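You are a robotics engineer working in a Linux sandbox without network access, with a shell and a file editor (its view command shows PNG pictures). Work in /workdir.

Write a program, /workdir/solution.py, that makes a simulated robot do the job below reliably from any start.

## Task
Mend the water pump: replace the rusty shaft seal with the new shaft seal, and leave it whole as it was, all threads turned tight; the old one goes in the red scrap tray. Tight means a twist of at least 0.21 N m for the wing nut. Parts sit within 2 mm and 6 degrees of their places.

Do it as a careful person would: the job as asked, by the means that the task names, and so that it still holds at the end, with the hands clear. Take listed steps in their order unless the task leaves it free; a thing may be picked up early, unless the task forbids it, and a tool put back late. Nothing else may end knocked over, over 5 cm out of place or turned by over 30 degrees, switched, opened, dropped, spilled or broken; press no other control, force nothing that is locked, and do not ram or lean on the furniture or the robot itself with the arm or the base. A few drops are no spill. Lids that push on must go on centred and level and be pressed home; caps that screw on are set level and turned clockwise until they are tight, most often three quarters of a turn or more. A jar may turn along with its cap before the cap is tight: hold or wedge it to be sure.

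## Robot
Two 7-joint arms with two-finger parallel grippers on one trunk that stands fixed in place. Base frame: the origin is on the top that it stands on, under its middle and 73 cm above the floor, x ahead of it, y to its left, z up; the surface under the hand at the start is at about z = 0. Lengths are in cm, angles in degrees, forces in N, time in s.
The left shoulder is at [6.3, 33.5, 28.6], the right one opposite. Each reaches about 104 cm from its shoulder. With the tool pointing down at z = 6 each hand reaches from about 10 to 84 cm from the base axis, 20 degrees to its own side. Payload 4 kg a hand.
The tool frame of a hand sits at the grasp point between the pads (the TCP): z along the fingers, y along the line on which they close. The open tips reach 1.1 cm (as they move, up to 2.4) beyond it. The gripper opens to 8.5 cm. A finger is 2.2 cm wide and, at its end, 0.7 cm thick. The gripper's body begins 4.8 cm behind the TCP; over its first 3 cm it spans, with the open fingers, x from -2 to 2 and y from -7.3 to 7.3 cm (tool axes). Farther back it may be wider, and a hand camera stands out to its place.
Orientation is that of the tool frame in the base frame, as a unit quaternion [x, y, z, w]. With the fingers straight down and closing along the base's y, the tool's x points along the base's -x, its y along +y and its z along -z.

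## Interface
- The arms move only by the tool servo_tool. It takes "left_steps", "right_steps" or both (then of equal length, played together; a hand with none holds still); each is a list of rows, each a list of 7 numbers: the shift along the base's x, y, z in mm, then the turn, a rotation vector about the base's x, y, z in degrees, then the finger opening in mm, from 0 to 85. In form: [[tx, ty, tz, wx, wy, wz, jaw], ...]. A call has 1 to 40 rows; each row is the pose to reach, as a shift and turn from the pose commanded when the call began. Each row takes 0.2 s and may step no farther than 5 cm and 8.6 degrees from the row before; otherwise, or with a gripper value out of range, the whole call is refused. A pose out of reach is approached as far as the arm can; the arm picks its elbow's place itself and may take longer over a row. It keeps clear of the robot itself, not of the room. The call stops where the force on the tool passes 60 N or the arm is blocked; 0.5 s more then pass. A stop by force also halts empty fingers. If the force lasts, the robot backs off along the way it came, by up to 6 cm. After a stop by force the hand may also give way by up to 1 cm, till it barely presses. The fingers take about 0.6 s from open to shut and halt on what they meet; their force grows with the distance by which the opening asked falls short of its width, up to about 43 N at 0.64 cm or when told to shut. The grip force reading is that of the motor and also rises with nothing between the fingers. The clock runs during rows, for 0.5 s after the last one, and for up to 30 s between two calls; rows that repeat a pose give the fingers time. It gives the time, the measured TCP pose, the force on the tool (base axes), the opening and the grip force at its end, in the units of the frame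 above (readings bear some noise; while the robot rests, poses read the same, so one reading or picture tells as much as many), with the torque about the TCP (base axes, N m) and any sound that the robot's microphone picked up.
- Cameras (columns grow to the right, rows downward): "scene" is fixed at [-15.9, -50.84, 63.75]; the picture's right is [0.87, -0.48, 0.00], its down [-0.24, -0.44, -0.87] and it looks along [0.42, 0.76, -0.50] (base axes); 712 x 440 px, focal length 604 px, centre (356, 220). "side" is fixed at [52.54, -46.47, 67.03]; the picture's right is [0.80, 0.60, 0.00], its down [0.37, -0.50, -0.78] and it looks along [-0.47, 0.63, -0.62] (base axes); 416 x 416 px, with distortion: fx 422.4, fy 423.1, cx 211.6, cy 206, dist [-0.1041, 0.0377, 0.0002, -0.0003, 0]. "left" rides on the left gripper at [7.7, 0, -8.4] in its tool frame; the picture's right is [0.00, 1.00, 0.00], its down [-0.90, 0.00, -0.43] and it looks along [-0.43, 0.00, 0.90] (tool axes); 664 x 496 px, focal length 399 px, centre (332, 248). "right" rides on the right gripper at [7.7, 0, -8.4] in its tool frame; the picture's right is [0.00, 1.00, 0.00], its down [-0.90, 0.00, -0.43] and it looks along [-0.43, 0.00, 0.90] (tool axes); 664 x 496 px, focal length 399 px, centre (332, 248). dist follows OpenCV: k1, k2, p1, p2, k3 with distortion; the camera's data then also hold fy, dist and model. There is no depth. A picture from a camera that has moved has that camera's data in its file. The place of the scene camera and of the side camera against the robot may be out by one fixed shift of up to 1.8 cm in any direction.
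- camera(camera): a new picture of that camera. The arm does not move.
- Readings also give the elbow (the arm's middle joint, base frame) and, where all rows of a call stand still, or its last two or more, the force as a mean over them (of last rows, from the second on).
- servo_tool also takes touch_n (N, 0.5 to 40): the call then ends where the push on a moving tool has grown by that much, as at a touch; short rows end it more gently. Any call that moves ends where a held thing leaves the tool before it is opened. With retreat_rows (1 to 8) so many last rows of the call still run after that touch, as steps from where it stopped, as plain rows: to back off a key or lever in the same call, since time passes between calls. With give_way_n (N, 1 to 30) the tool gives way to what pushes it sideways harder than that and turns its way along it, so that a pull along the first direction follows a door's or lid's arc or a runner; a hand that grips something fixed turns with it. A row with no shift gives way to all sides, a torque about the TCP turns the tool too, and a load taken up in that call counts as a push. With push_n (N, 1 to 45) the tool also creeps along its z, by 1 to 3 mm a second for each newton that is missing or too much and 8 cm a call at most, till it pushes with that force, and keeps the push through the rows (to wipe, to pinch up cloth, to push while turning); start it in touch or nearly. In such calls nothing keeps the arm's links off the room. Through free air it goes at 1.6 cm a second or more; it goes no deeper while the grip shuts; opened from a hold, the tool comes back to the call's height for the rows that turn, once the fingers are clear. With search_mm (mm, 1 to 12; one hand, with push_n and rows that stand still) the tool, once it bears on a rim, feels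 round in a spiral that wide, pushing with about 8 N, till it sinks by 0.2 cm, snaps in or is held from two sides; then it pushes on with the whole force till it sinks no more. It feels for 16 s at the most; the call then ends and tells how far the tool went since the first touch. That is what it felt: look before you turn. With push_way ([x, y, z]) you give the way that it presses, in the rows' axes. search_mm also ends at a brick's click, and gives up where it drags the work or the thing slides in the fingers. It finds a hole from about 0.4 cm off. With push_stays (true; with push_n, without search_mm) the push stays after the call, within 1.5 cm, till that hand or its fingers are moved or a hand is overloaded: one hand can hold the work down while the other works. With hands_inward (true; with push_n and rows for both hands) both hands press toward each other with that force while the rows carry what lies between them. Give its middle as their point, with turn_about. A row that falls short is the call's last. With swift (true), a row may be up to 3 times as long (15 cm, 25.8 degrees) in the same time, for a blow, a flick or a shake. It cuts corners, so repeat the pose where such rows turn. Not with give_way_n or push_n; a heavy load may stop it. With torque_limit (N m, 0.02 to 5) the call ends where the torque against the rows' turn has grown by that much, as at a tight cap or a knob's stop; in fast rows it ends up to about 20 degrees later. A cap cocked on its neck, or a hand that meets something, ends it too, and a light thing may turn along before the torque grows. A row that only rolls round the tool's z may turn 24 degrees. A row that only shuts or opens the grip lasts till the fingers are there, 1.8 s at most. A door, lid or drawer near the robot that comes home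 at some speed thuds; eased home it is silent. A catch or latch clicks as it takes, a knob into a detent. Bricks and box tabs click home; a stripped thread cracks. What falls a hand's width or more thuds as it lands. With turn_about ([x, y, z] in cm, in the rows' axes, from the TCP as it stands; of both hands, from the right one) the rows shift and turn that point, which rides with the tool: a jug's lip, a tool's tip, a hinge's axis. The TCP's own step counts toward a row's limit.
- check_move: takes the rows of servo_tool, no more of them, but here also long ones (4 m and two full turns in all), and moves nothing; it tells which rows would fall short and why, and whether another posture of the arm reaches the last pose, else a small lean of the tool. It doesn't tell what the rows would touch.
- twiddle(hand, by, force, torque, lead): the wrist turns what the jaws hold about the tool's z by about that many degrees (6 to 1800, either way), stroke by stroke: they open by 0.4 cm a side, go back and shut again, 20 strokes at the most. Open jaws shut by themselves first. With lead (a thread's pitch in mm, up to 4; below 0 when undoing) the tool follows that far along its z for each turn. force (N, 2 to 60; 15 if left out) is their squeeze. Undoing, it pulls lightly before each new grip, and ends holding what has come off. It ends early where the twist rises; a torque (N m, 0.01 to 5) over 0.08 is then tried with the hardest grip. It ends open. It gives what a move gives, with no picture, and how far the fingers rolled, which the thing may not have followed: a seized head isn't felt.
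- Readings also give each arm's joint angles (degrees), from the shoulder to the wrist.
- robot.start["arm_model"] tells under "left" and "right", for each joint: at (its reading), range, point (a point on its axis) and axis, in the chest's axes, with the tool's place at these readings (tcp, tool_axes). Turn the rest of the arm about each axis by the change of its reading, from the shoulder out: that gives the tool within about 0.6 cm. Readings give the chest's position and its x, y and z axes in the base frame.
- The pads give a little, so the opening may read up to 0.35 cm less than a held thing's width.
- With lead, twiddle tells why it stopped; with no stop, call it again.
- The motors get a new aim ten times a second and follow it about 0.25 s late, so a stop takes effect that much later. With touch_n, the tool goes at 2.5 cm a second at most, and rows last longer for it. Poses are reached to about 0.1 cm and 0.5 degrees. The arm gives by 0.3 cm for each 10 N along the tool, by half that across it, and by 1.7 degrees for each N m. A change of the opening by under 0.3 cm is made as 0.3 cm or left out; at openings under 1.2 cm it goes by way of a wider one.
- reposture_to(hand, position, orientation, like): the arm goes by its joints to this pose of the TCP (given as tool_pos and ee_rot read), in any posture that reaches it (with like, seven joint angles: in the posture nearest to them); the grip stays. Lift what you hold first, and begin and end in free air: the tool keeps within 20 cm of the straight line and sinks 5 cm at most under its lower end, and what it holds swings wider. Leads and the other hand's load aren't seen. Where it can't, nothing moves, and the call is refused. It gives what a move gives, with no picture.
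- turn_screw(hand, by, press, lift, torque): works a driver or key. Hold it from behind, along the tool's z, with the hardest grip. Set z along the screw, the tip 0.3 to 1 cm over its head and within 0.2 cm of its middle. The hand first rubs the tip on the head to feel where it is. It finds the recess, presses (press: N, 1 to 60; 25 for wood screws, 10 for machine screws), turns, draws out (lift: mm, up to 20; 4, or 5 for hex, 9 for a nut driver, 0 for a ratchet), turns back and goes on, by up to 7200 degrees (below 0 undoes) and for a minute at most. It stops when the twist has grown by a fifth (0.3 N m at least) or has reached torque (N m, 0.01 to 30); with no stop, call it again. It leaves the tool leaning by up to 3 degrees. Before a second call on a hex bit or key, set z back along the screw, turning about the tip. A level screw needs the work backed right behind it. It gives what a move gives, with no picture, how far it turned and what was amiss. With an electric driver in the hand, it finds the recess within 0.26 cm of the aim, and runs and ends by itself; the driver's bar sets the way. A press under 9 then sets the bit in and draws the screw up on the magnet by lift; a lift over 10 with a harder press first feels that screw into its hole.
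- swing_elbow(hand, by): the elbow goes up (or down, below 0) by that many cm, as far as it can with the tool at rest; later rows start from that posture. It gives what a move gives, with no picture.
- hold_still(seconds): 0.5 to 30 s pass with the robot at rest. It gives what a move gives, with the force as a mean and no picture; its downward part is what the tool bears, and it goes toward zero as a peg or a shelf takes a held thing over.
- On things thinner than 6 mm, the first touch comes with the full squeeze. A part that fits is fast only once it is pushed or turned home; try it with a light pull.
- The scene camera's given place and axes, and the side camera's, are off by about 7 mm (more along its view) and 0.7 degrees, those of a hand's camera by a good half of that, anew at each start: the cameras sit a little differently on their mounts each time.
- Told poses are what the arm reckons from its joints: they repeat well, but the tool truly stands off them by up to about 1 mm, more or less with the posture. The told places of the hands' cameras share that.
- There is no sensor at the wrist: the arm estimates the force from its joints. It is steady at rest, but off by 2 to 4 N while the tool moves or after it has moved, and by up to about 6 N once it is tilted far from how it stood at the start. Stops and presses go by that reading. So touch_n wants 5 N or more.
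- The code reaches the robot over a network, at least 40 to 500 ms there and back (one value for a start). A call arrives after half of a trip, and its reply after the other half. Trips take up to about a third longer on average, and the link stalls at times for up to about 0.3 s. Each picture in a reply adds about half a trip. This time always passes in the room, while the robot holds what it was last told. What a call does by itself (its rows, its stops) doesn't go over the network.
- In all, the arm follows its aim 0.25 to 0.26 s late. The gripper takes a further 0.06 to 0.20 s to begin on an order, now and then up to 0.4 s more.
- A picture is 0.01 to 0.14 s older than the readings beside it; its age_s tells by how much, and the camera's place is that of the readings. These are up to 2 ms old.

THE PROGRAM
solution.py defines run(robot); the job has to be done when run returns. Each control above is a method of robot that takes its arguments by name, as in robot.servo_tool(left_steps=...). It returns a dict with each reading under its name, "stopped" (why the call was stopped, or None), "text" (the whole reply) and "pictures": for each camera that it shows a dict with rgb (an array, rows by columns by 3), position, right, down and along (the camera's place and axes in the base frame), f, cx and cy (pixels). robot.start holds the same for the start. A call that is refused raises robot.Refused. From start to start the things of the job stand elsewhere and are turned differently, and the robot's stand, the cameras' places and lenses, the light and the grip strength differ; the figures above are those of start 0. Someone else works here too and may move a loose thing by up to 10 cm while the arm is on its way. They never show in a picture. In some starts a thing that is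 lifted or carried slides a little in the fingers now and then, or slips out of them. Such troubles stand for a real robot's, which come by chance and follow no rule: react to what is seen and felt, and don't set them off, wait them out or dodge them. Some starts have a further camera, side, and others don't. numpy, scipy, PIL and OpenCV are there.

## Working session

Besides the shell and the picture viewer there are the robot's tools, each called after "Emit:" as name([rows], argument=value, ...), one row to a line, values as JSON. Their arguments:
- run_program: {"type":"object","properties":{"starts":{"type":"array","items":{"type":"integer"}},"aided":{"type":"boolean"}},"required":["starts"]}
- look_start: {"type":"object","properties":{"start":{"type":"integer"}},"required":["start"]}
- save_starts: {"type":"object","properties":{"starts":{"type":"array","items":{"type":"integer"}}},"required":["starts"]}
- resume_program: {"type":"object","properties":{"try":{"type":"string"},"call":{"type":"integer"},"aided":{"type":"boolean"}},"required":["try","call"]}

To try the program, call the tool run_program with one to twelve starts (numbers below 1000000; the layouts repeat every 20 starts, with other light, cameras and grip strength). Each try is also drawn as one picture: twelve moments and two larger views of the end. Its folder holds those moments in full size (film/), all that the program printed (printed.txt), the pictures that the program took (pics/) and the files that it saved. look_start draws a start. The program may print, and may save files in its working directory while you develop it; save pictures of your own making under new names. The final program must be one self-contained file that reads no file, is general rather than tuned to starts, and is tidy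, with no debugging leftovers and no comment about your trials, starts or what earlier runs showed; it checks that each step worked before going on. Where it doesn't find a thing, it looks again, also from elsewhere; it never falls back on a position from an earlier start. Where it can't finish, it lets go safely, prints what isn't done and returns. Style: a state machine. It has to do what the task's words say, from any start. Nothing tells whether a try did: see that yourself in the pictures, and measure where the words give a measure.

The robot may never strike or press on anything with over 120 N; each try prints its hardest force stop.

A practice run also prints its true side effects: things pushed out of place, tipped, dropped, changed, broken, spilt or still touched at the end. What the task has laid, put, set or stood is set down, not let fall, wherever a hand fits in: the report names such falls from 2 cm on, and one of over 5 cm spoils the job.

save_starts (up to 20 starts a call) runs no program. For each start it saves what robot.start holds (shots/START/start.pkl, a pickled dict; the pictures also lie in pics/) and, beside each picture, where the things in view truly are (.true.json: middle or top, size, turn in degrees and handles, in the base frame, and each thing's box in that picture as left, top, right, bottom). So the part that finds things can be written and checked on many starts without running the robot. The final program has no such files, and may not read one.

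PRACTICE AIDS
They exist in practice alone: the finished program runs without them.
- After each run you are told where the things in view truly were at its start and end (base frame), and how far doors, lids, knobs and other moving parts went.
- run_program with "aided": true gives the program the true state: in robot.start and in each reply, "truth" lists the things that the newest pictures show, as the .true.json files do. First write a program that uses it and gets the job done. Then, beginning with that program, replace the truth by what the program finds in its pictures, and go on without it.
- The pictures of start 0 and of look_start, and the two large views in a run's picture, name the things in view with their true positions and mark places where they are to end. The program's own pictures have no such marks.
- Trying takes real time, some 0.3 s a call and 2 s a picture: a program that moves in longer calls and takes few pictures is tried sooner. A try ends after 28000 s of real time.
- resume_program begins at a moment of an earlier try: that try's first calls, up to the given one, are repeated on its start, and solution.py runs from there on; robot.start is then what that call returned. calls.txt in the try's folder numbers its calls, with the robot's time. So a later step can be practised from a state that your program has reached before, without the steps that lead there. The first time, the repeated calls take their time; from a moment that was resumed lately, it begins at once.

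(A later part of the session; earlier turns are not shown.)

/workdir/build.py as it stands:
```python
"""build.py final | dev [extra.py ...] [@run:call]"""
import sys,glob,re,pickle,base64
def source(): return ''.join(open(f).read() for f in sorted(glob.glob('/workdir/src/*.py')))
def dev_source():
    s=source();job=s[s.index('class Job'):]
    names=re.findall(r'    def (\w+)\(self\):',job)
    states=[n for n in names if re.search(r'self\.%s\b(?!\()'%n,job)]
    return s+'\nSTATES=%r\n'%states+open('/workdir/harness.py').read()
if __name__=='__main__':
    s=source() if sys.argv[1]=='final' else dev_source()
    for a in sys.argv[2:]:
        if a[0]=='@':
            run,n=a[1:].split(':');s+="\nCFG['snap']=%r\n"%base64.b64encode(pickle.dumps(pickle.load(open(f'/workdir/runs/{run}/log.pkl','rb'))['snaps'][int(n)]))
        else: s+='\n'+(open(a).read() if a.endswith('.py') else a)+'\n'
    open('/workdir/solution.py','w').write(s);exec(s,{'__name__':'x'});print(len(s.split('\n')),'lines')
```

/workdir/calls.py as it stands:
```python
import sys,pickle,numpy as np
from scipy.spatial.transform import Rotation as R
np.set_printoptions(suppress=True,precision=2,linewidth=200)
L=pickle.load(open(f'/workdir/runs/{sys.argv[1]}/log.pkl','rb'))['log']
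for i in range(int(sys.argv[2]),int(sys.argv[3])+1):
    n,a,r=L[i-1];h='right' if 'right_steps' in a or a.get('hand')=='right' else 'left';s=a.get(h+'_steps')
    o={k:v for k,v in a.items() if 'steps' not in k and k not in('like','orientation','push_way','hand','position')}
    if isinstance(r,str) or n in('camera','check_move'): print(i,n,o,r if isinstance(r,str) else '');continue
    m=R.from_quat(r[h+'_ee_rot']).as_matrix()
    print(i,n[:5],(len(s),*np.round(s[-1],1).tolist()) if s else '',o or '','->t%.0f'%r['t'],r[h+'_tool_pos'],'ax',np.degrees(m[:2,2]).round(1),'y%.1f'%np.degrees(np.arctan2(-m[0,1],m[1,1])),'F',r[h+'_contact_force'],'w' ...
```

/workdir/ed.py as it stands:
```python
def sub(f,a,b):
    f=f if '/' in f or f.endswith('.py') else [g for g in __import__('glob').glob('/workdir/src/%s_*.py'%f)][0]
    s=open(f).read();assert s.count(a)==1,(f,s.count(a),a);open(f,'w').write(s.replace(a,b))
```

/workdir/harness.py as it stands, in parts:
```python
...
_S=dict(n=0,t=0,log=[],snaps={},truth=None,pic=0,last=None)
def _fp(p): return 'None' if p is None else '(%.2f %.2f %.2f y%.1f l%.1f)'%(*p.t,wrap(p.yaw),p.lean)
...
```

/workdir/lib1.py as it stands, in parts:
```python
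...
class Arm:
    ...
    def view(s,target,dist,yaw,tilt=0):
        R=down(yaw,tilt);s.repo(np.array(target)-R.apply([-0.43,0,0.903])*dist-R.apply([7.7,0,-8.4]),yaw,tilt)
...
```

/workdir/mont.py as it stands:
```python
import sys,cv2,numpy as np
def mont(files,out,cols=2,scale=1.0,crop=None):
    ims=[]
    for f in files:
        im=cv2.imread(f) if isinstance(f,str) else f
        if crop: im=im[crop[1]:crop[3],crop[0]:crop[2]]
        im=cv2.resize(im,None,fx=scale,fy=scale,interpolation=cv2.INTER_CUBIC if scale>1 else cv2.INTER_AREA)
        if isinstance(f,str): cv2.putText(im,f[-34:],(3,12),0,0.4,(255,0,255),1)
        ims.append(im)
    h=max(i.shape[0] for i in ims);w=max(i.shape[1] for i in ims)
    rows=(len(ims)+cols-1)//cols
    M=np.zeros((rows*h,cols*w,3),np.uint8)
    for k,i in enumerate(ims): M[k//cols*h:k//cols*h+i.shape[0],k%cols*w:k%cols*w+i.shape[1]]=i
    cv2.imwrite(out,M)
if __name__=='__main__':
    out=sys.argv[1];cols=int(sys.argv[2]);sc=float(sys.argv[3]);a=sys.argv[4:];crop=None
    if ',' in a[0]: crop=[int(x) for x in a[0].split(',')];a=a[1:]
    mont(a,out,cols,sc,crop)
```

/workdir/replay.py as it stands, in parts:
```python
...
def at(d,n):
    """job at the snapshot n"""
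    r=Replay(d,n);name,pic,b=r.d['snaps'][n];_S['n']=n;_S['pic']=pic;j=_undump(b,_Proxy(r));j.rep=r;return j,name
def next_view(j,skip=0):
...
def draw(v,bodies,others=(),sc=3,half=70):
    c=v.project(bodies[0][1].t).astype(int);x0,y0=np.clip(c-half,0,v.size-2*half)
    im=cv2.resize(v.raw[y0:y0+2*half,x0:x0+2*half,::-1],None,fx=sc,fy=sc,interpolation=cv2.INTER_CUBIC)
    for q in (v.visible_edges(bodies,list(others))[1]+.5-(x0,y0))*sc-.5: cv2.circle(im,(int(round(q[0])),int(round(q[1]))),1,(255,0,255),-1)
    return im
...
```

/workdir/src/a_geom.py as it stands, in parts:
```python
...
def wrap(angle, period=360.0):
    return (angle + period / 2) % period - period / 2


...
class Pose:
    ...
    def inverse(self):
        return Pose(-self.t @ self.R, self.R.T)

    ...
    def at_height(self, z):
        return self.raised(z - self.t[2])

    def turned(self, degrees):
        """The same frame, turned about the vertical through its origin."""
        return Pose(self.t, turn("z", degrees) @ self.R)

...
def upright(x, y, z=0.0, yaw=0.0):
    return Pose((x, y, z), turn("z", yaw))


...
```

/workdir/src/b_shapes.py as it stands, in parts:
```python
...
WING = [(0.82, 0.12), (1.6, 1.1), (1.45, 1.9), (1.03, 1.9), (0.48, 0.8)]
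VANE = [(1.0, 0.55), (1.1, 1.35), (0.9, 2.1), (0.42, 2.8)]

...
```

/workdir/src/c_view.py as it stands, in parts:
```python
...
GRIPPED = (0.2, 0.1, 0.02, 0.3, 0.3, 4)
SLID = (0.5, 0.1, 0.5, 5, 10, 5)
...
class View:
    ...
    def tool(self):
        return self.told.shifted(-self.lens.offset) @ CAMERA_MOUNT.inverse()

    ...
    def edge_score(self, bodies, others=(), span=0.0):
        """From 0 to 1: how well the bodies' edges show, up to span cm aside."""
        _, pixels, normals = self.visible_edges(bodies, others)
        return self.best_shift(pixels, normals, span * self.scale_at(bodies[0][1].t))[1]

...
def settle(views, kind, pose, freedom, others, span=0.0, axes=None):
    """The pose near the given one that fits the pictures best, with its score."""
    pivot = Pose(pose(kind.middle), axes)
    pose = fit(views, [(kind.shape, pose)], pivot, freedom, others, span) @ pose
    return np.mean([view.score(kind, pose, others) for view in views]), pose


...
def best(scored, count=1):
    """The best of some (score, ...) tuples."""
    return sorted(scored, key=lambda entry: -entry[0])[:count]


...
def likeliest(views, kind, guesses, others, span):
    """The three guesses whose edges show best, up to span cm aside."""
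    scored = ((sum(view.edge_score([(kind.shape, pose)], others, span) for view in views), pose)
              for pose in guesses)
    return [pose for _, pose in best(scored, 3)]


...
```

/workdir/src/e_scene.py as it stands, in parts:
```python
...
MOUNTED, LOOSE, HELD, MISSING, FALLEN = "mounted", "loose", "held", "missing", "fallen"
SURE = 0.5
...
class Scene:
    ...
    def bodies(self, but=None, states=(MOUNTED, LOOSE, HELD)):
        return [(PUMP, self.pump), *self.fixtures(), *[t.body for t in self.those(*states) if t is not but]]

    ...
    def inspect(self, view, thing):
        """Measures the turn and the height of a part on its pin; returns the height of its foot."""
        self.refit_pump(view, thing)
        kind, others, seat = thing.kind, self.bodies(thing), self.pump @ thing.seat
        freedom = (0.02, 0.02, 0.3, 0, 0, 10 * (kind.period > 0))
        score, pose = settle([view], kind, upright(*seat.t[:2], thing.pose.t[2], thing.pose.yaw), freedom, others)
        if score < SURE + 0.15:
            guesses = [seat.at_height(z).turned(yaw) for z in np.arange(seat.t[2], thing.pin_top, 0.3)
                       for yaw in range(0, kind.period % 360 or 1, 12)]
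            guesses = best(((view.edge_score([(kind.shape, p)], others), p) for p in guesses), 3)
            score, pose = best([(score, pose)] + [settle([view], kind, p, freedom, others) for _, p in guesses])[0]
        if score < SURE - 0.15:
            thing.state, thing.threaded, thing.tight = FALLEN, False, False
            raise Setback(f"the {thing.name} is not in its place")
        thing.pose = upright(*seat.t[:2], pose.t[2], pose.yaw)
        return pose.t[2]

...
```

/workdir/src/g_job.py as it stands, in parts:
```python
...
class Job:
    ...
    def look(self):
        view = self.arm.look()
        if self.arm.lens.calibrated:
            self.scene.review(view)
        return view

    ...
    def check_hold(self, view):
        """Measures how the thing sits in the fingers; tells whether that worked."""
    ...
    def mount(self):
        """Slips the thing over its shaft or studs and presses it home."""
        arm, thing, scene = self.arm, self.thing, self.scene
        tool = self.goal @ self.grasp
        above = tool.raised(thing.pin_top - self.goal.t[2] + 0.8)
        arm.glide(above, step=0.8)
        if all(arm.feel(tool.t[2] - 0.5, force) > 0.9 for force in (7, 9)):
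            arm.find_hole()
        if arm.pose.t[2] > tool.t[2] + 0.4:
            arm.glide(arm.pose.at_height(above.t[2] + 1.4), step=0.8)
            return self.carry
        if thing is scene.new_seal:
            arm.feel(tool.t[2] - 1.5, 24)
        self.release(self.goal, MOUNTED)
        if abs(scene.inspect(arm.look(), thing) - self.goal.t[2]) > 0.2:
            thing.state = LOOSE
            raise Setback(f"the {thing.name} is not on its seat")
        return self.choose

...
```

```bash
cd /workdir && N=12 python3 odd.py '026_*' | cut -c1-170; grep -n -i 'impeller' runs/026_start87/printed.txt | cut -c1-170
```

```text
026_start62 [0.39, 0.39] The pump is mended.
026_start68 [0.41, 0.36] The pump is mended.
   [approach]#54 pic8 review scrap tray loose -> loose (12.86 16.03 0.00 y62.6 l0.0) s0.74
   [set_down]#169 pic24 review scrap tray loose -> loose (12.43 16.14 0.01 y63.7 l0.1) s0.64
   [mount]#234 feel short 1.45 at z 18.27 [0.0, -1.1, 1.8]
   [approach]#335 pic43 review second nut loose -> loose (10.01 -17.09 -0.00 y58.6 l0.0) s0.79
   [take]#339 take: the fingers did not get the second nut
   [search]#345 [search] #345 t782 cpu60 left second nut bench 
   [scan]#351 pic47 relocate second nut loose (16.40 -17.97 0.00 y-134.0 l0.0) s0.69
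026_start72 [0.3, 0.26] The pump is mended.
026_start73 [0.36, 0.35] The pump is mended.
   [check_spot]#68 pic9 hold True slid [-0.03 -0.08 -0.03] [ 7. -0.78 -3.8 ] s0.79
   [check_spot]#139 pic17 hold True slid [0.2 0.03 0.48] [-0.53 0.75 -1.22] s0.65
   [line_up]#357 pic44 hold True slid [-0.07 -0.06 -0. ] [ 7.47 -1.13 -0.6 ] s0.76
026_start74 [0.44, 0.35] The pump is mended.
026_start75 [0.34, 0.37] The pump is mended.
   [mount]#195 feel short 3.59 at z 16.40 [0.1, 1.4, 1.7]
   [take]#207 take: the fingers did not get the impeller
   [search]#213 [search] #213 t600 cpu43 left impeller bench 
   [scan]#219 pic32 relocate impeller loose (35.95 4.39 0.01 y12.7 l0.0) s0.72
026_start77 [0.35, 0.34] The pump is mended.
026_start78 [0.37, 0.32] The pump is mended.
   [mount]#186 feel short 3.55 at z 16.36 [0.5, -1.3, -0.8]
026_start87 [0.32, 0.35] The pump is mended.
   [carry]#157 >> #158 heard: thud | stopped in row 15 (left hand): the held thing left the tool
   [carry]#157 carry: the left hand has lost what it held
   [search]#162 [search] #162 t484 cpu32 left impeller bench 
   [scan]#172 pic23 relocate impeller loose (25.02 -31.28 0.00 y125.8 l0.0) s0.72
   [line_up]#269 pic37 hold True slid [-0.11 -0.05 0.13] [ 6.6 -0.56 -4.49] s0.78
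   [mount]#383 feel short 1.46 at z 18.28 [1.7, -0.1, -0.3]
026_start96 [0.32, 0.38] The pump is mended.
   [carry]#135 >> #137 heard: thud | stopped in row 4 (left hand): the held thing left the tool
   [carry]#135 carry: the left hand has lost what it held
   [search]#141 [search] #141 t400 cpu29 left cover bench 
   [scan]#147 pic20 relocate cover loose (8.82 -15.32 0.01 y20.1 l0.1) s0.85
   [check_spot]#179 pic25 review second nut loose -> loose (18.86 2.92 -0.00 y99.4 l0.0) s0.77
   [approach]#203 pic30 review impeller loose -> loose (53.30 8.21 -0.00 y44.2 l0.0) s0.74
   [tighten]#304 >> #337 stopped in row 1 (left hand): the held thing left the tool
026_start99 [0.37, 0.46] The pump is mended.
   [approach]#353 pic43 review second nut loose -> loose (13.84 0.61 -0.00 y97.7 l0.0) s0.79
   [tighten]#427 >> #460 stopped in row 1 (left hand): the held thing left the tool
   [tighten]#427 drive -18 left 0 g22.3 0.57 [1.6, 1.7, -0.4]
026_start106 [0.38, 0.34] The pump is mended.
   [approach]#53 pic8 review scrap tray loose -> loose (16.72 2.75 -0.00 y17.3 l0.0) s0.77
   [check_spot]#175 pic23 review scrap tray loose -> loose (16.74 2.94 -0.01 y17.1 l0.1) s0.80
46:[plan] #148 t456 cpu28 left impeller bench (38.01 14.03 11.51 y130.1 l179.7) w4.76
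47:[approach] #148 t456 cpu29 left impeller bench (38.01 14.03 11.51 y130.1 l179.7) w4.76
48:   pic19 inspect impeller (19.01 -16.95 12.19 y-2.6 l0.0) s0.70 
49:[take] #152 t465 cpu30 left impeller bench (19.03 -16.93 20.56 y90.1 l180.0) w3.56
50:[carry] #157 t475 cpu30 left impeller bench (19.01 -16.95 20.06 y87.4 l180.0) w2.21
53:[recover] #158 t479 cpu30 left impeller bench (25.88 -32.85 8.97 y90.0 l179.7) w0.00
54:[choose] #162 t484 cpu32 left impeller bench (25.88 -32.86 14.03 y90.0 l179.7) w1.27
55:[search] #162 t484 cpu32 left impeller bench (25.88 -32.86 14.03 y90.0 l179.7) w1.27
56:[scan] #162 t484 cpu32 left impeller bench (25.88 -32.86 14.03 y90.0 l179.7) w1.27
57:[choose] #166 t491 cpu34 left impeller bench (25.92 -32.72 18.41 y75.0 l165.0) w8.48
58:[scan] #166 t491 cpu34 left impeller bench (25.92 -32.72 18.41 y75.0 l165.0) w8.48
59:[choose] #172 t507 cpu36 left impeller bench (19.82 -26.80 16.16 y-45.0 l165.0) w8.48
60:[scan] #172 t507 cpu36 left impeller bench (19.82 -26.80 16.16 y-45.0 l165.0) w8.48
61:   pic23 relocate impeller loose (25.02 -31.28 0.00 y125.8 l0.0) s0.72 
62:[choose] #179 t527 cpu60 left impeller bench (33.31 -28.58 16.16 y-150.0 l165.0) w8.48
84:[plan] #215 t617 cpu65 left impeller pump (19.00 -16.93 18.28 y-125.3 l179.8) w3.85
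85:[approach] #215 t617 cpu65 left impeller pump (19.00 -16.93 18.28 y-125.3 l179.8) w3.85
86:[take] #222 t629 cpu66 left impeller pump (25.02 -31.28 8.37 y103.3 l180.0) w3.51
87:[carry] #226 t637 cpu66 left impeller pump (25.01 -31.29 5.56 y102.3 l179.9) w2.21
88:[line_up] #231 t648 cpu66 left impeller pump (19.01 -16.93 19.56 y-22.4 l180.0) w2.03
90:[mount] #232 t648 cpu68 left impeller pump (19.01 -16.93 19.56 y-22.4 l180.0) w2.03
92:   pic32 inspect impeller (18.99 -16.93 12.17 y-6.5 l0.0) s0.68 
93:[choose] #237 t657 cpu68 left impeller pump (19.11 -16.98 20.57 y-12.2 l179.7) w3.48
```

```bash
cd /workdir && sed -n 86,92p runs/026_start87/printed.txt | cut -c1-200; python3 calls.py 026_start87 222 237 | cut -c1-200; for d in runs/02[56]_*; do echo $(basename $d) $(grep 'inspect impeller' $d/printed.txt | sed 's/.* y\([-0-9.]*\) .*/\1/') '|' $(grep 'inspect cover' $d/printed.txt | sed 's/.* y\([-0-9.]*\) .*/\1/') '|' $(grep -m1 calibrated $d/printed.txt | sed 's/^[^(]*([^y]*y\([-0-9.]*\) .*/\1/'); done
```

```text
[take] #222 t629 cpu66 left impeller pump (25.02 -31.28 8.37 y103.3 l180.0) w3.51
[carry] #226 t637 cpu66 left impeller pump (25.01 -31.29 5.56 y102.3 l179.9) w2.21
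[line_up] #231 t648 cpu66 left impeller pump (19.01 -16.93 19.56 y-22.4 l180.0) w2.03
   pic31 hold True (18.90 -16.86 16.21 y-10.5 l0.3) slid [0.08 0.04 0.  ] [-0.   -0.1  10.54] s0.64 
[mount] #232 t648 cpu68 left impeller pump (19.01 -16.93 19.56 y-22.4 l180.0) w2.03
   feel short 0.51 at z 15.58 [0.6, 2.1, 0.1]
   pic32 inspect impeller (18.99 -16.93 12.17 y-6.5 l0.0) s0.68 
222 camera {'camera': 'left'} 
223 servo (1, -0.0, -0.1, -15.0, 0.1, 0.0, -1.0, 35.0)  ->t631 [24.96, -31.3, 6.8] ax [ 0.1 -0.1] y102.3 F [-0.3, 0.7, -0.4] w 3.51 g 0.1 
224 servo (11, 0.0, 0.0, -35.0, 0.0, 0.0, 0.0, 35.0) {'touch_n': 10} ->t634 [25.03, -31.31, 3.32] ax [ 0.1 -0.1] y102.3 F [0.3, -0.4, 0.5] w 3.51 g 0.0 
225 servo (2, 0.0, 0.0, 0.0, 0.0, 0.0, 0.0, 0.0)  ->t636 [25.03, -31.31, 3.36] ax [ 0.1 -0.1] y102.3 F [0.8, -0.6, 0.8] w 2.21 g 38.8 
226 servo (3, 0.0, 0.0, 22.0, 0.0, 0.0, 0.0, 0.0)  ->t637 [24.99, -31.3, 5.62] ax [ 0.1 -0.1] y102.3 F [1.5, 0.7, -0.4] w 2.21 g 38.5 
227 servo (14, -20.0, 39.7, 176.6, -0.0, 0.0, -47.5, 0.0)  ->t641 [23.03, -27.28, 23.26] ax [0. 0.] y55.0 F [0.4, 0.6, -1.1] w 2.21 g 39.1 
228 repos   ->t642 [23.0, -27.3, 23.31] ax [0. 0.] y54.9 F [-0.2, 1.0, -1.7] w 2.21 g 39.0 
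229 servo (13, -40.0, 103.9, -6.6, -0.0, 0.0, -77.2, 0.0)  ->t646 [18.98, -16.89, 22.56] ax [-0.2  0.3] y-22.3 F [3.4, 0.6, -1.3] w 2.03 g 39.0 
230 repos   ->t648 [19.03, -16.9, 22.56] ax [ 0.2 -0. ] y-22.3 F [2.7, 0.3, -2.0] w 2.03 g 39.1 
231 servo (1, -0.0, 0.0, -30.0, 0.0, 0.0, 0.0, 0.0)  ->t648 [18.98, -16.98, 19.64] ax [ 0.3 -0.2] y-22.4 F [1.7, 1.1, -1.4] w 2.03 g 38.5 
232 camera {'camera': 'left'} 
233 servo (2, 0.7, -0.4, -14.0, 0.0, 0.1, 10.5, 0.0)  ->t651 [19.15, -17.0, 18.11] ax [-0.4 -0.1] y-12.2 F [1.7, 0.9, -0.7] w 2.03 g 39.8 
234 servo (9, 0.0, 0.0, -31.0, 0.0, 0.0, 0.0, 0.0) {'touch_n': 7} ->t654 [19.07, -17.0, 15.58] ax [-0.4 -0.1] y-12.2 F [0.6, 2.1, 0.1] w 2.03 g 38.9 stopped in row 9 (left hand): the force 
235 servo (2, 0.0, 0.0, 0.0, 0.0, 0.0, 0.0, 35.0)  ->t655 [19.07, -17.0, 15.58] ax [-0.4 -0.1] y-12.2 F [0.7, 1.6, -0.4] w 3.48 g 0.1 
236 servo (4, 0.0, 0.0, 50.0, 0.0, 0.0, 0.0, 35.0)  ->t657 [19.11, -16.98, 20.57] ax [-0.2 -0.1] y-12.2 F [1.0, 2.2, -0.4] w 3.48 g 0.2 
237 camera {'camera': 'left'} 
025_start60 -2.3 -0.6 | 0.1 0.2 | 0.2
025_start61 -2.3 -0.3 | -0.0 0.1 | 0.1
025_start63 -2.6 -0.2 | 0.1 0.3 | -0.1
025_start64 -2.3 -0.5 | -0.3 0.5 | 0.0
025_start65 -2.4 -0.0 | -0.0 0.2 | 0.0
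025_start66 -2.5 0.3 | 0.3 -0.5 | 0.0
025_start67 -2.5 -0.3 | -0.1 -0.1 | 0.0
025_start69 -2.5 -0.3 | -0.3 0.2 | 0.0
025_start70 -2.8 -0.3 | 0.1 0.0 | 0.0
025_start71 -2.2 -0.3 | -0.1 0.5 | 0.0
025_start79 -2.6 -0.5 | -0.1 0.1 | -0.0
025_start86 -2.3 -0.3 | -0.3 -0.2 | 0.1
026_start106 -2.6 -0.3 | -0.1 -0.1 | 0.0
026_start62 -2.4 -0.8 | 0.2 0.2 | 0.0
026_start68 -2.4 -0.6 | 0.2 0.2 | -0.0
026_start72 -2.6 -0.2 | -0.1 0.0 | 0.0
026_start73 -2.6 -0.5 | -0.1 0.1 | -0.1
026_start74 -2.6 -0.3 | 0.2 -0.2 | 0.0
026_start75 -2.4 -0.2 | -0.0 -0.2 | -0.0
026_start77 -2.4 0.1 | 0.4 0.4 | 0.2
026_start78 -2.4 -0.3 | -0.1 0.4 | 0.0
026_start87 -2.6 -6.5 | 0.0 -0.4 | 0.1
026_start96 -2.2 -0.2 | 0.2 0.2 | 0.2
026_start99 -2.7 -0.9 | -0.1 0.1 | -0.1
```

```bash
cd /workdir && cat replay.py && cat t13.py | head -30
```

```text
"""replay.py run [run...]: runs the present source on a recorded log, as long as the calls agree"""
import os;os.environ['OMP_NUM_THREADS']=os.environ['OPENBLAS_NUM_THREADS']='1'
import sys,pickle,glob,time,build
from mont import mont
exec(build.dev_source());CFG['offline']=True
class Replay:
    class Refused(Exception): pass
    def __init__(s,d,n=0):
        s.d=pickle.load(open(f'/workdir/runs/{d}/log.pkl','rb'));s.log=s.d['log'];s.n=n
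        s.files=[f for f in sorted(glob.glob(f'/workdir/runs/{d}/pics/*.png'),key=lambda f:int(os.path.basename(f).split('_')[0])) if '/000_' not in f]
        s.start=next((r for k,a,r in s.log[:n][::-1] if k not in('camera','check_move') and isinstance(r,dict)),s.d['start'])
    def __getattr__(s,name):
        def call(**k):
            if s.n>=len(s.log) or s.log[s.n][0]!=name: print('replay ends at',s.n,name);raise _Stop()
            r=s.log[s.n][2];s.n+=1
            if isinstance(r,str): raise s.Refused(r)
            if name=='camera':
                s.file=s.files[sum(l[0]=='camera' for l in s.log[:s.n])-1];s.raw=r['pictures'][k['camera']]['rgb']=cv2.imread(s.file)[...,::-1]
            return r
        return call
def at(d,n):
    """job at the snapshot n"""
    r=Replay(d,n);name,pic,b=r.d['snaps'][n];_S['n']=n;_S['pic']=pic;j=_undump(b,_Proxy(r));j.rep=r;return j,name
def next_view(j,skip=0):
    r=j.rep
    for _ in range(skip+1):
        while r.log[r.n][0]!='camera':
            if isinstance(r.log[r.n][2],dict) and r.log[r.n][0]!='check_move':
                for a in j.arms: a.reply=r.log[r.n][2]
            r.n+=1
        v=[a for a in j.arms if a.side==r.log[r.n][1]['camera']][0].look()
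    v.raw=r.raw;v.file=r.file;return v
def draw(v,bodies,others=(),sc=3,half=70):
    c=v.project(bodies[0][1].t).astype(int);x0,y0=np.clip(c-half,0,v.size-2*half)
    im=cv2.resize(v.raw[y0:y0+2*half,x0:x0+2*half,::-1],None,fx=sc,fy=sc,interpolation=cv2.INTER_CUBIC)
    for q in (v.visible_edges(bodies,list(others))[1]+.5-(x0,y0))*sc-.5: cv2.circle(im,(int(round(q[0])),int(round(q[1]))),1,(255,0,255),-1)
    return im
__all__=[k for k in globals() if not k.startswith('__')]
if __name__=='__main__':
    for d in sys.argv[1:]:
        print('=====',d);_S.update(n=0,pic=0)
        if ':' in d:
            j,name=at(d.split(':')[0],int(d.split(':')[1]));j.survey=getattr(j,name)
            try: j.run()
            except _Stop: pass
        else: run(Replay(d))
"""t13.py run:call:skip:n [pin|rel]: fits on the n pictures after a snapshot"""
from replay import *
ims=[];H={NUT:50,IMPELLER:75,COVER:150,NEW_SEAL:50,OLD_SEAL:50}
_ad=Scene.adopt
def ad(s,t,vs,found,least):
    o=s.bodies(t)
    for sc,p in best(found,3): print('     %.2f unrest %.2f edges %.2f'%(sc,s.oddness(t,p),np.mean([v.edge_score([(t.kind.shape,p)],o) for v in vs])),_fp(p),len(vs))
    _ad(s,t,vs,found,least)
    if found:
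        for v in (vs*3)[:3]: ims.append(draw(v,[(t.kind.shape,t.pose if t.state==LOOSE else best(found)[0][1])],o,sc=300/(2*H[t.kind.shape]),half=H[t.kind.shape]))
Scene.adopt=ad
for d in sys.argv[1:]:
    r,c,skip,n,how=d.split(':');j,name=at(r,int(c));th=j.thing
    vs=[next_view(j,int(skip))]+[next_view(j) for _ in range(int(n)-1)]
    t=time.time();print(d,th.name,th.state);getattr(j.scene,{'p':'find_on_pin','r':'relocate'}[how])(th,vs);print('   cpu %.0f'%(time.time()-t))
ims+=[ims[0]*0]*(-len(ims)%6)
cv2.imwrite('v/reloc.png',np.vstack([np.hstack(ims[i:i+6]) for i in range(0,len(ims),6)]))
```

```bash
cd /workdir && cat > t21.py <<'E'
from replay import *
ims=[]
for d in sys.argv[1:]:
    r,c=d.split(':');j,name=at(r,int(c));th=j.thing;v=next_view(j);o=j.scene.bodies(th);e=v.tool@j.grasp.inverse();print(d,th.name)
    for fr,span in ((GRIPPED,.3),(SLID,1.2)):
        for yaw in (0,-7,7,-15,15):
            s,p=settle([v],th.kind,e.turned(yaw),fr,o,span,v.tool.R);print('  ',yaw,'%.2f'%s,_fp(p))
    j.check_hold(v);h=110 if th.kind.blob>2 else 60
    ims.append(draw(v,[th.body],o,sc=440/2/h,half=h))
cv2.imwrite('v/hold.png',np.hstack(ims))
E
python3 t21.py 026_start87:231 026_start87:269 026_start73:357 | cut -c1-150
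```

```text
026_start87:231 impeller
   0 0.62 (18.90 -16.87 16.21 y-1.4 l0.2)
   -7 0.64 (18.90 -16.86 16.21 y-10.5 l0.3)
   7 0.63 (18.97 -16.88 16.20 y7.1 l0.2)
   -15 0.68 (18.91 -16.85 16.21 y-16.2 l0.3)
   15 0.64 (18.97 -16.87 16.21 y17.4 l0.1)
   0 0.62 (18.93 -16.88 16.17 y-1.3 l1.0)
   -7 0.66 (18.93 -16.87 16.17 y-10.5 l0.9)
   7 0.63 (18.99 -16.89 16.13 y7.4 l0.5)
   -15 0.70 (18.94 -16.86 16.19 y-16.1 l1.4)
   15 0.64 (19.00 -16.89 16.12 y17.7 l0.4)
   pic31 hold True (18.90 -16.86 16.21 y-10.5 l0.3) slid [0.08 0.04 0.  ] [-0.   -0.1  10.54] s0.64 
026_start87:269 first wing nut
   0 0.67 (18.95 -22.44 18.01 y-166.3 l0.1)
   -7 0.58 (18.96 -22.45 18.01 y-175.7 l0.1)
   7 0.66 (18.97 -22.44 18.01 y-161.7 l0.1)
   -15 0.50 (18.96 -22.44 18.01 y175.7 l0.1)
   15 0.65 (18.97 -22.44 18.01 y-155.6 l0.1)
   0 0.76 (18.89 -22.32 17.93 y-168.4 l8.4)
   -7 0.71 (18.93 -22.31 17.96 y-173.3 l9.3)
   7 0.78 (18.85 -22.35 17.89 y-165.2 l6.7)
   -15 0.62 (18.91 -22.33 17.94 y175.9 l7.9)
   15 0.71 (18.87 -22.37 17.90 y-160.0 l4.5)
   pic37 hold True (18.85 -22.35 17.89 y-165.2 l6.7) slid [-0.11 -0.05  0.13] [ 6.6  -0.56 -4.49] s0.78 
026_start73:357 second wing nut
   0 0.69 (24.04 -6.43 18.02 y28.0 l0.2)
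   -7 0.60 (24.07 -6.45 18.01 y15.9 l0.2)
   7 0.69 (24.04 -6.44 18.01 y29.4 l0.2)
   -15 0.51 (24.07 -6.45 18.02 y7.4 l0.2)
   15 0.69 (24.05 -6.45 18.02 y32.2 l0.2)
   0 0.76 (24.11 -6.55 18.02 y22.2 l7.4)
   -7 0.63 (24.07 -6.53 18.04 y12.3 l4.5)
   7 0.75 (24.08 -6.54 18.05 y25.1 l5.7)
   -15 0.59 (24.12 -6.54 18.00 y6.0 l6.1)
   15 0.72 (24.08 -6.53 18.05 y28.5 l4.3)
   pic44 hold True (24.11 -6.55 18.02 y22.2 l7.4) slid [-0.07 -0.06 -0.  ] [ 7.47 -1.13 -0.6 ] s0.76 
```

View /workdir/v/hold.png

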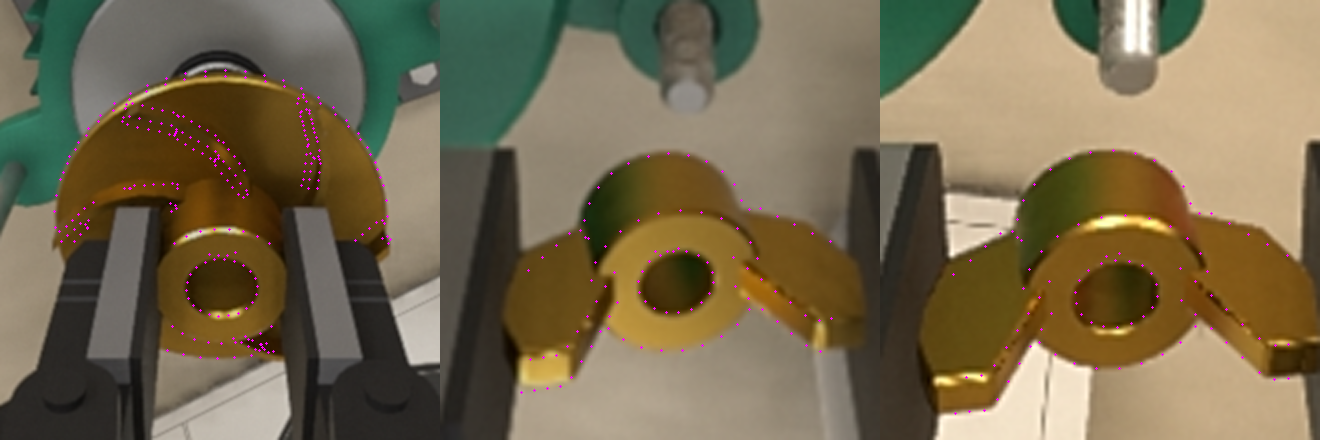

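```bash
cd /workdir && cp -r src old/src_026 && python3 - <<'E'
from ed import sub
sub('b',"VANE = [(1.0, 0.55), (1.1, 1.35), (0.9, 2.1), (0.42, 2.8)]","VANE = [(1.02, 0.51), (1.16, 1.3), (0.99, 2.06), (0.54, 2.78)]")
sub('e',"""        score, pose = settle([view], kind, upright(*seat.t[:2], thing.pose.t[2], thing.pose.yaw), freedom, others)
        if score < SURE + 0.15:
            guesses = [seat.at_height(z).turned(yaw) for z in np.arange(seat.t[2], thing.pin_top, 0.3)
                       for yaw in range(0, kind.period % 360 or 1, 12)]
            guesses = best(((view.edge_score([(kind.shape, p)], others), p) for p in guesses), 3)
            score, pose = best([(score, pose)] + [settle([view], kind, p, freedom, others) for _, p in guesses])[0]
""","""        expected = upright(*seat.t[:2], thing.pose.t[2], thing.pose.yaw)
        guesses = [seat.at_height(z).turned(yaw) for z in np.arange(seat.t[2], thing.pin_top, 0.3)
                   for yaw in range(0, kind.period % 360 or 1, 12)]
        score, pose = best(settle([view], kind, guess, freedom, others)
                           for guess in (expected, *likeliest([view], kind, guesses, others, 0)))[0]
""")
sub('g',"""        if abs(scene.inspect(arm.look(), thing) - self.goal.t[2]) > 0.2:
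            thing.state = LOOSE
""","""        gap = scene.inspect(arm.look(), thing) - self.goal.t[2]
        turned = thing is scene.impeller and abs(wrap(thing.pose.yaw - self.goal.yaw, thing.kind.period)) > 4
        if abs(gap) > 0.2 or turned:
            thing.state = LOOSE
""")
E
cat > t22.py <<'E'
"""every inspect picture of the runs, with the present source"""
from replay import *
import re,io,contextlib
for d in sorted(sum((glob.glob(f'runs/{a}') for a in sys.argv[1:]),[])):
    d=d[5:];T=open(f'runs/{d}/printed.txt').read().split('\n');out=[]
    for l in T:
        if l.startswith('['): n=int(l.split()[1][1:])
        if ' inspect ' in l:
            pic=int(l.split()[0][3:]);j,name=at(d,n);p0=_S['pic']
            th=[t for t in j.scene.things if t.name in l][0]
            x,y,z,yaw=map(float,re.findall(r'-?\d+\.\d+',l.split('(')[1])[:4])
            v=next_view(j,pic-p0);th.state=MOUNTED;th.pose=upright(x,y,z,yaw)
            with contextlib.redirect_stdout(io.StringIO()): j.scene.inspect(v,th)
            dz,dy=th.pose.t[2]-z,wrap(th.pose.yaw-yaw,th.kind.period or 1e-9)-2.4*(th is j.scene.impeller)
            if abs(dz)>.05 or abs(dy)>2.5: out.append('%s pic%d z%.2f dz%.2f dy%.1f'%(th.name[:6],pic,z,dz,dy))
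    print(d,out,flush=True)
E
(timeout 560 python3 t22.py '026_start6*' '026_start7*' > v/a.txt 2>&1 &  timeout 560 python3 t22.py '026_start8*' '026_start9*' '026_start1*' '025_start69' '025_start7*' > v/b.txt 2>&1; wait); cat v/a.txt v/b.txt | cut -c1-400
```

```text
026_start62 []
026_start68 []
026_start72 []
026_start73 []
026_start74 []
026_start75 []
026_start77 []
026_start78 []
025_start69 []
025_start70 []
025_start71 []
025_start79 []
026_start106 []
026_start87 []
026_start96 []
026_start99 []
```

```bash
cd /workdir && python3 build.py dev x_drop.py 'SEED=2'
```

```text
1953 lines
```

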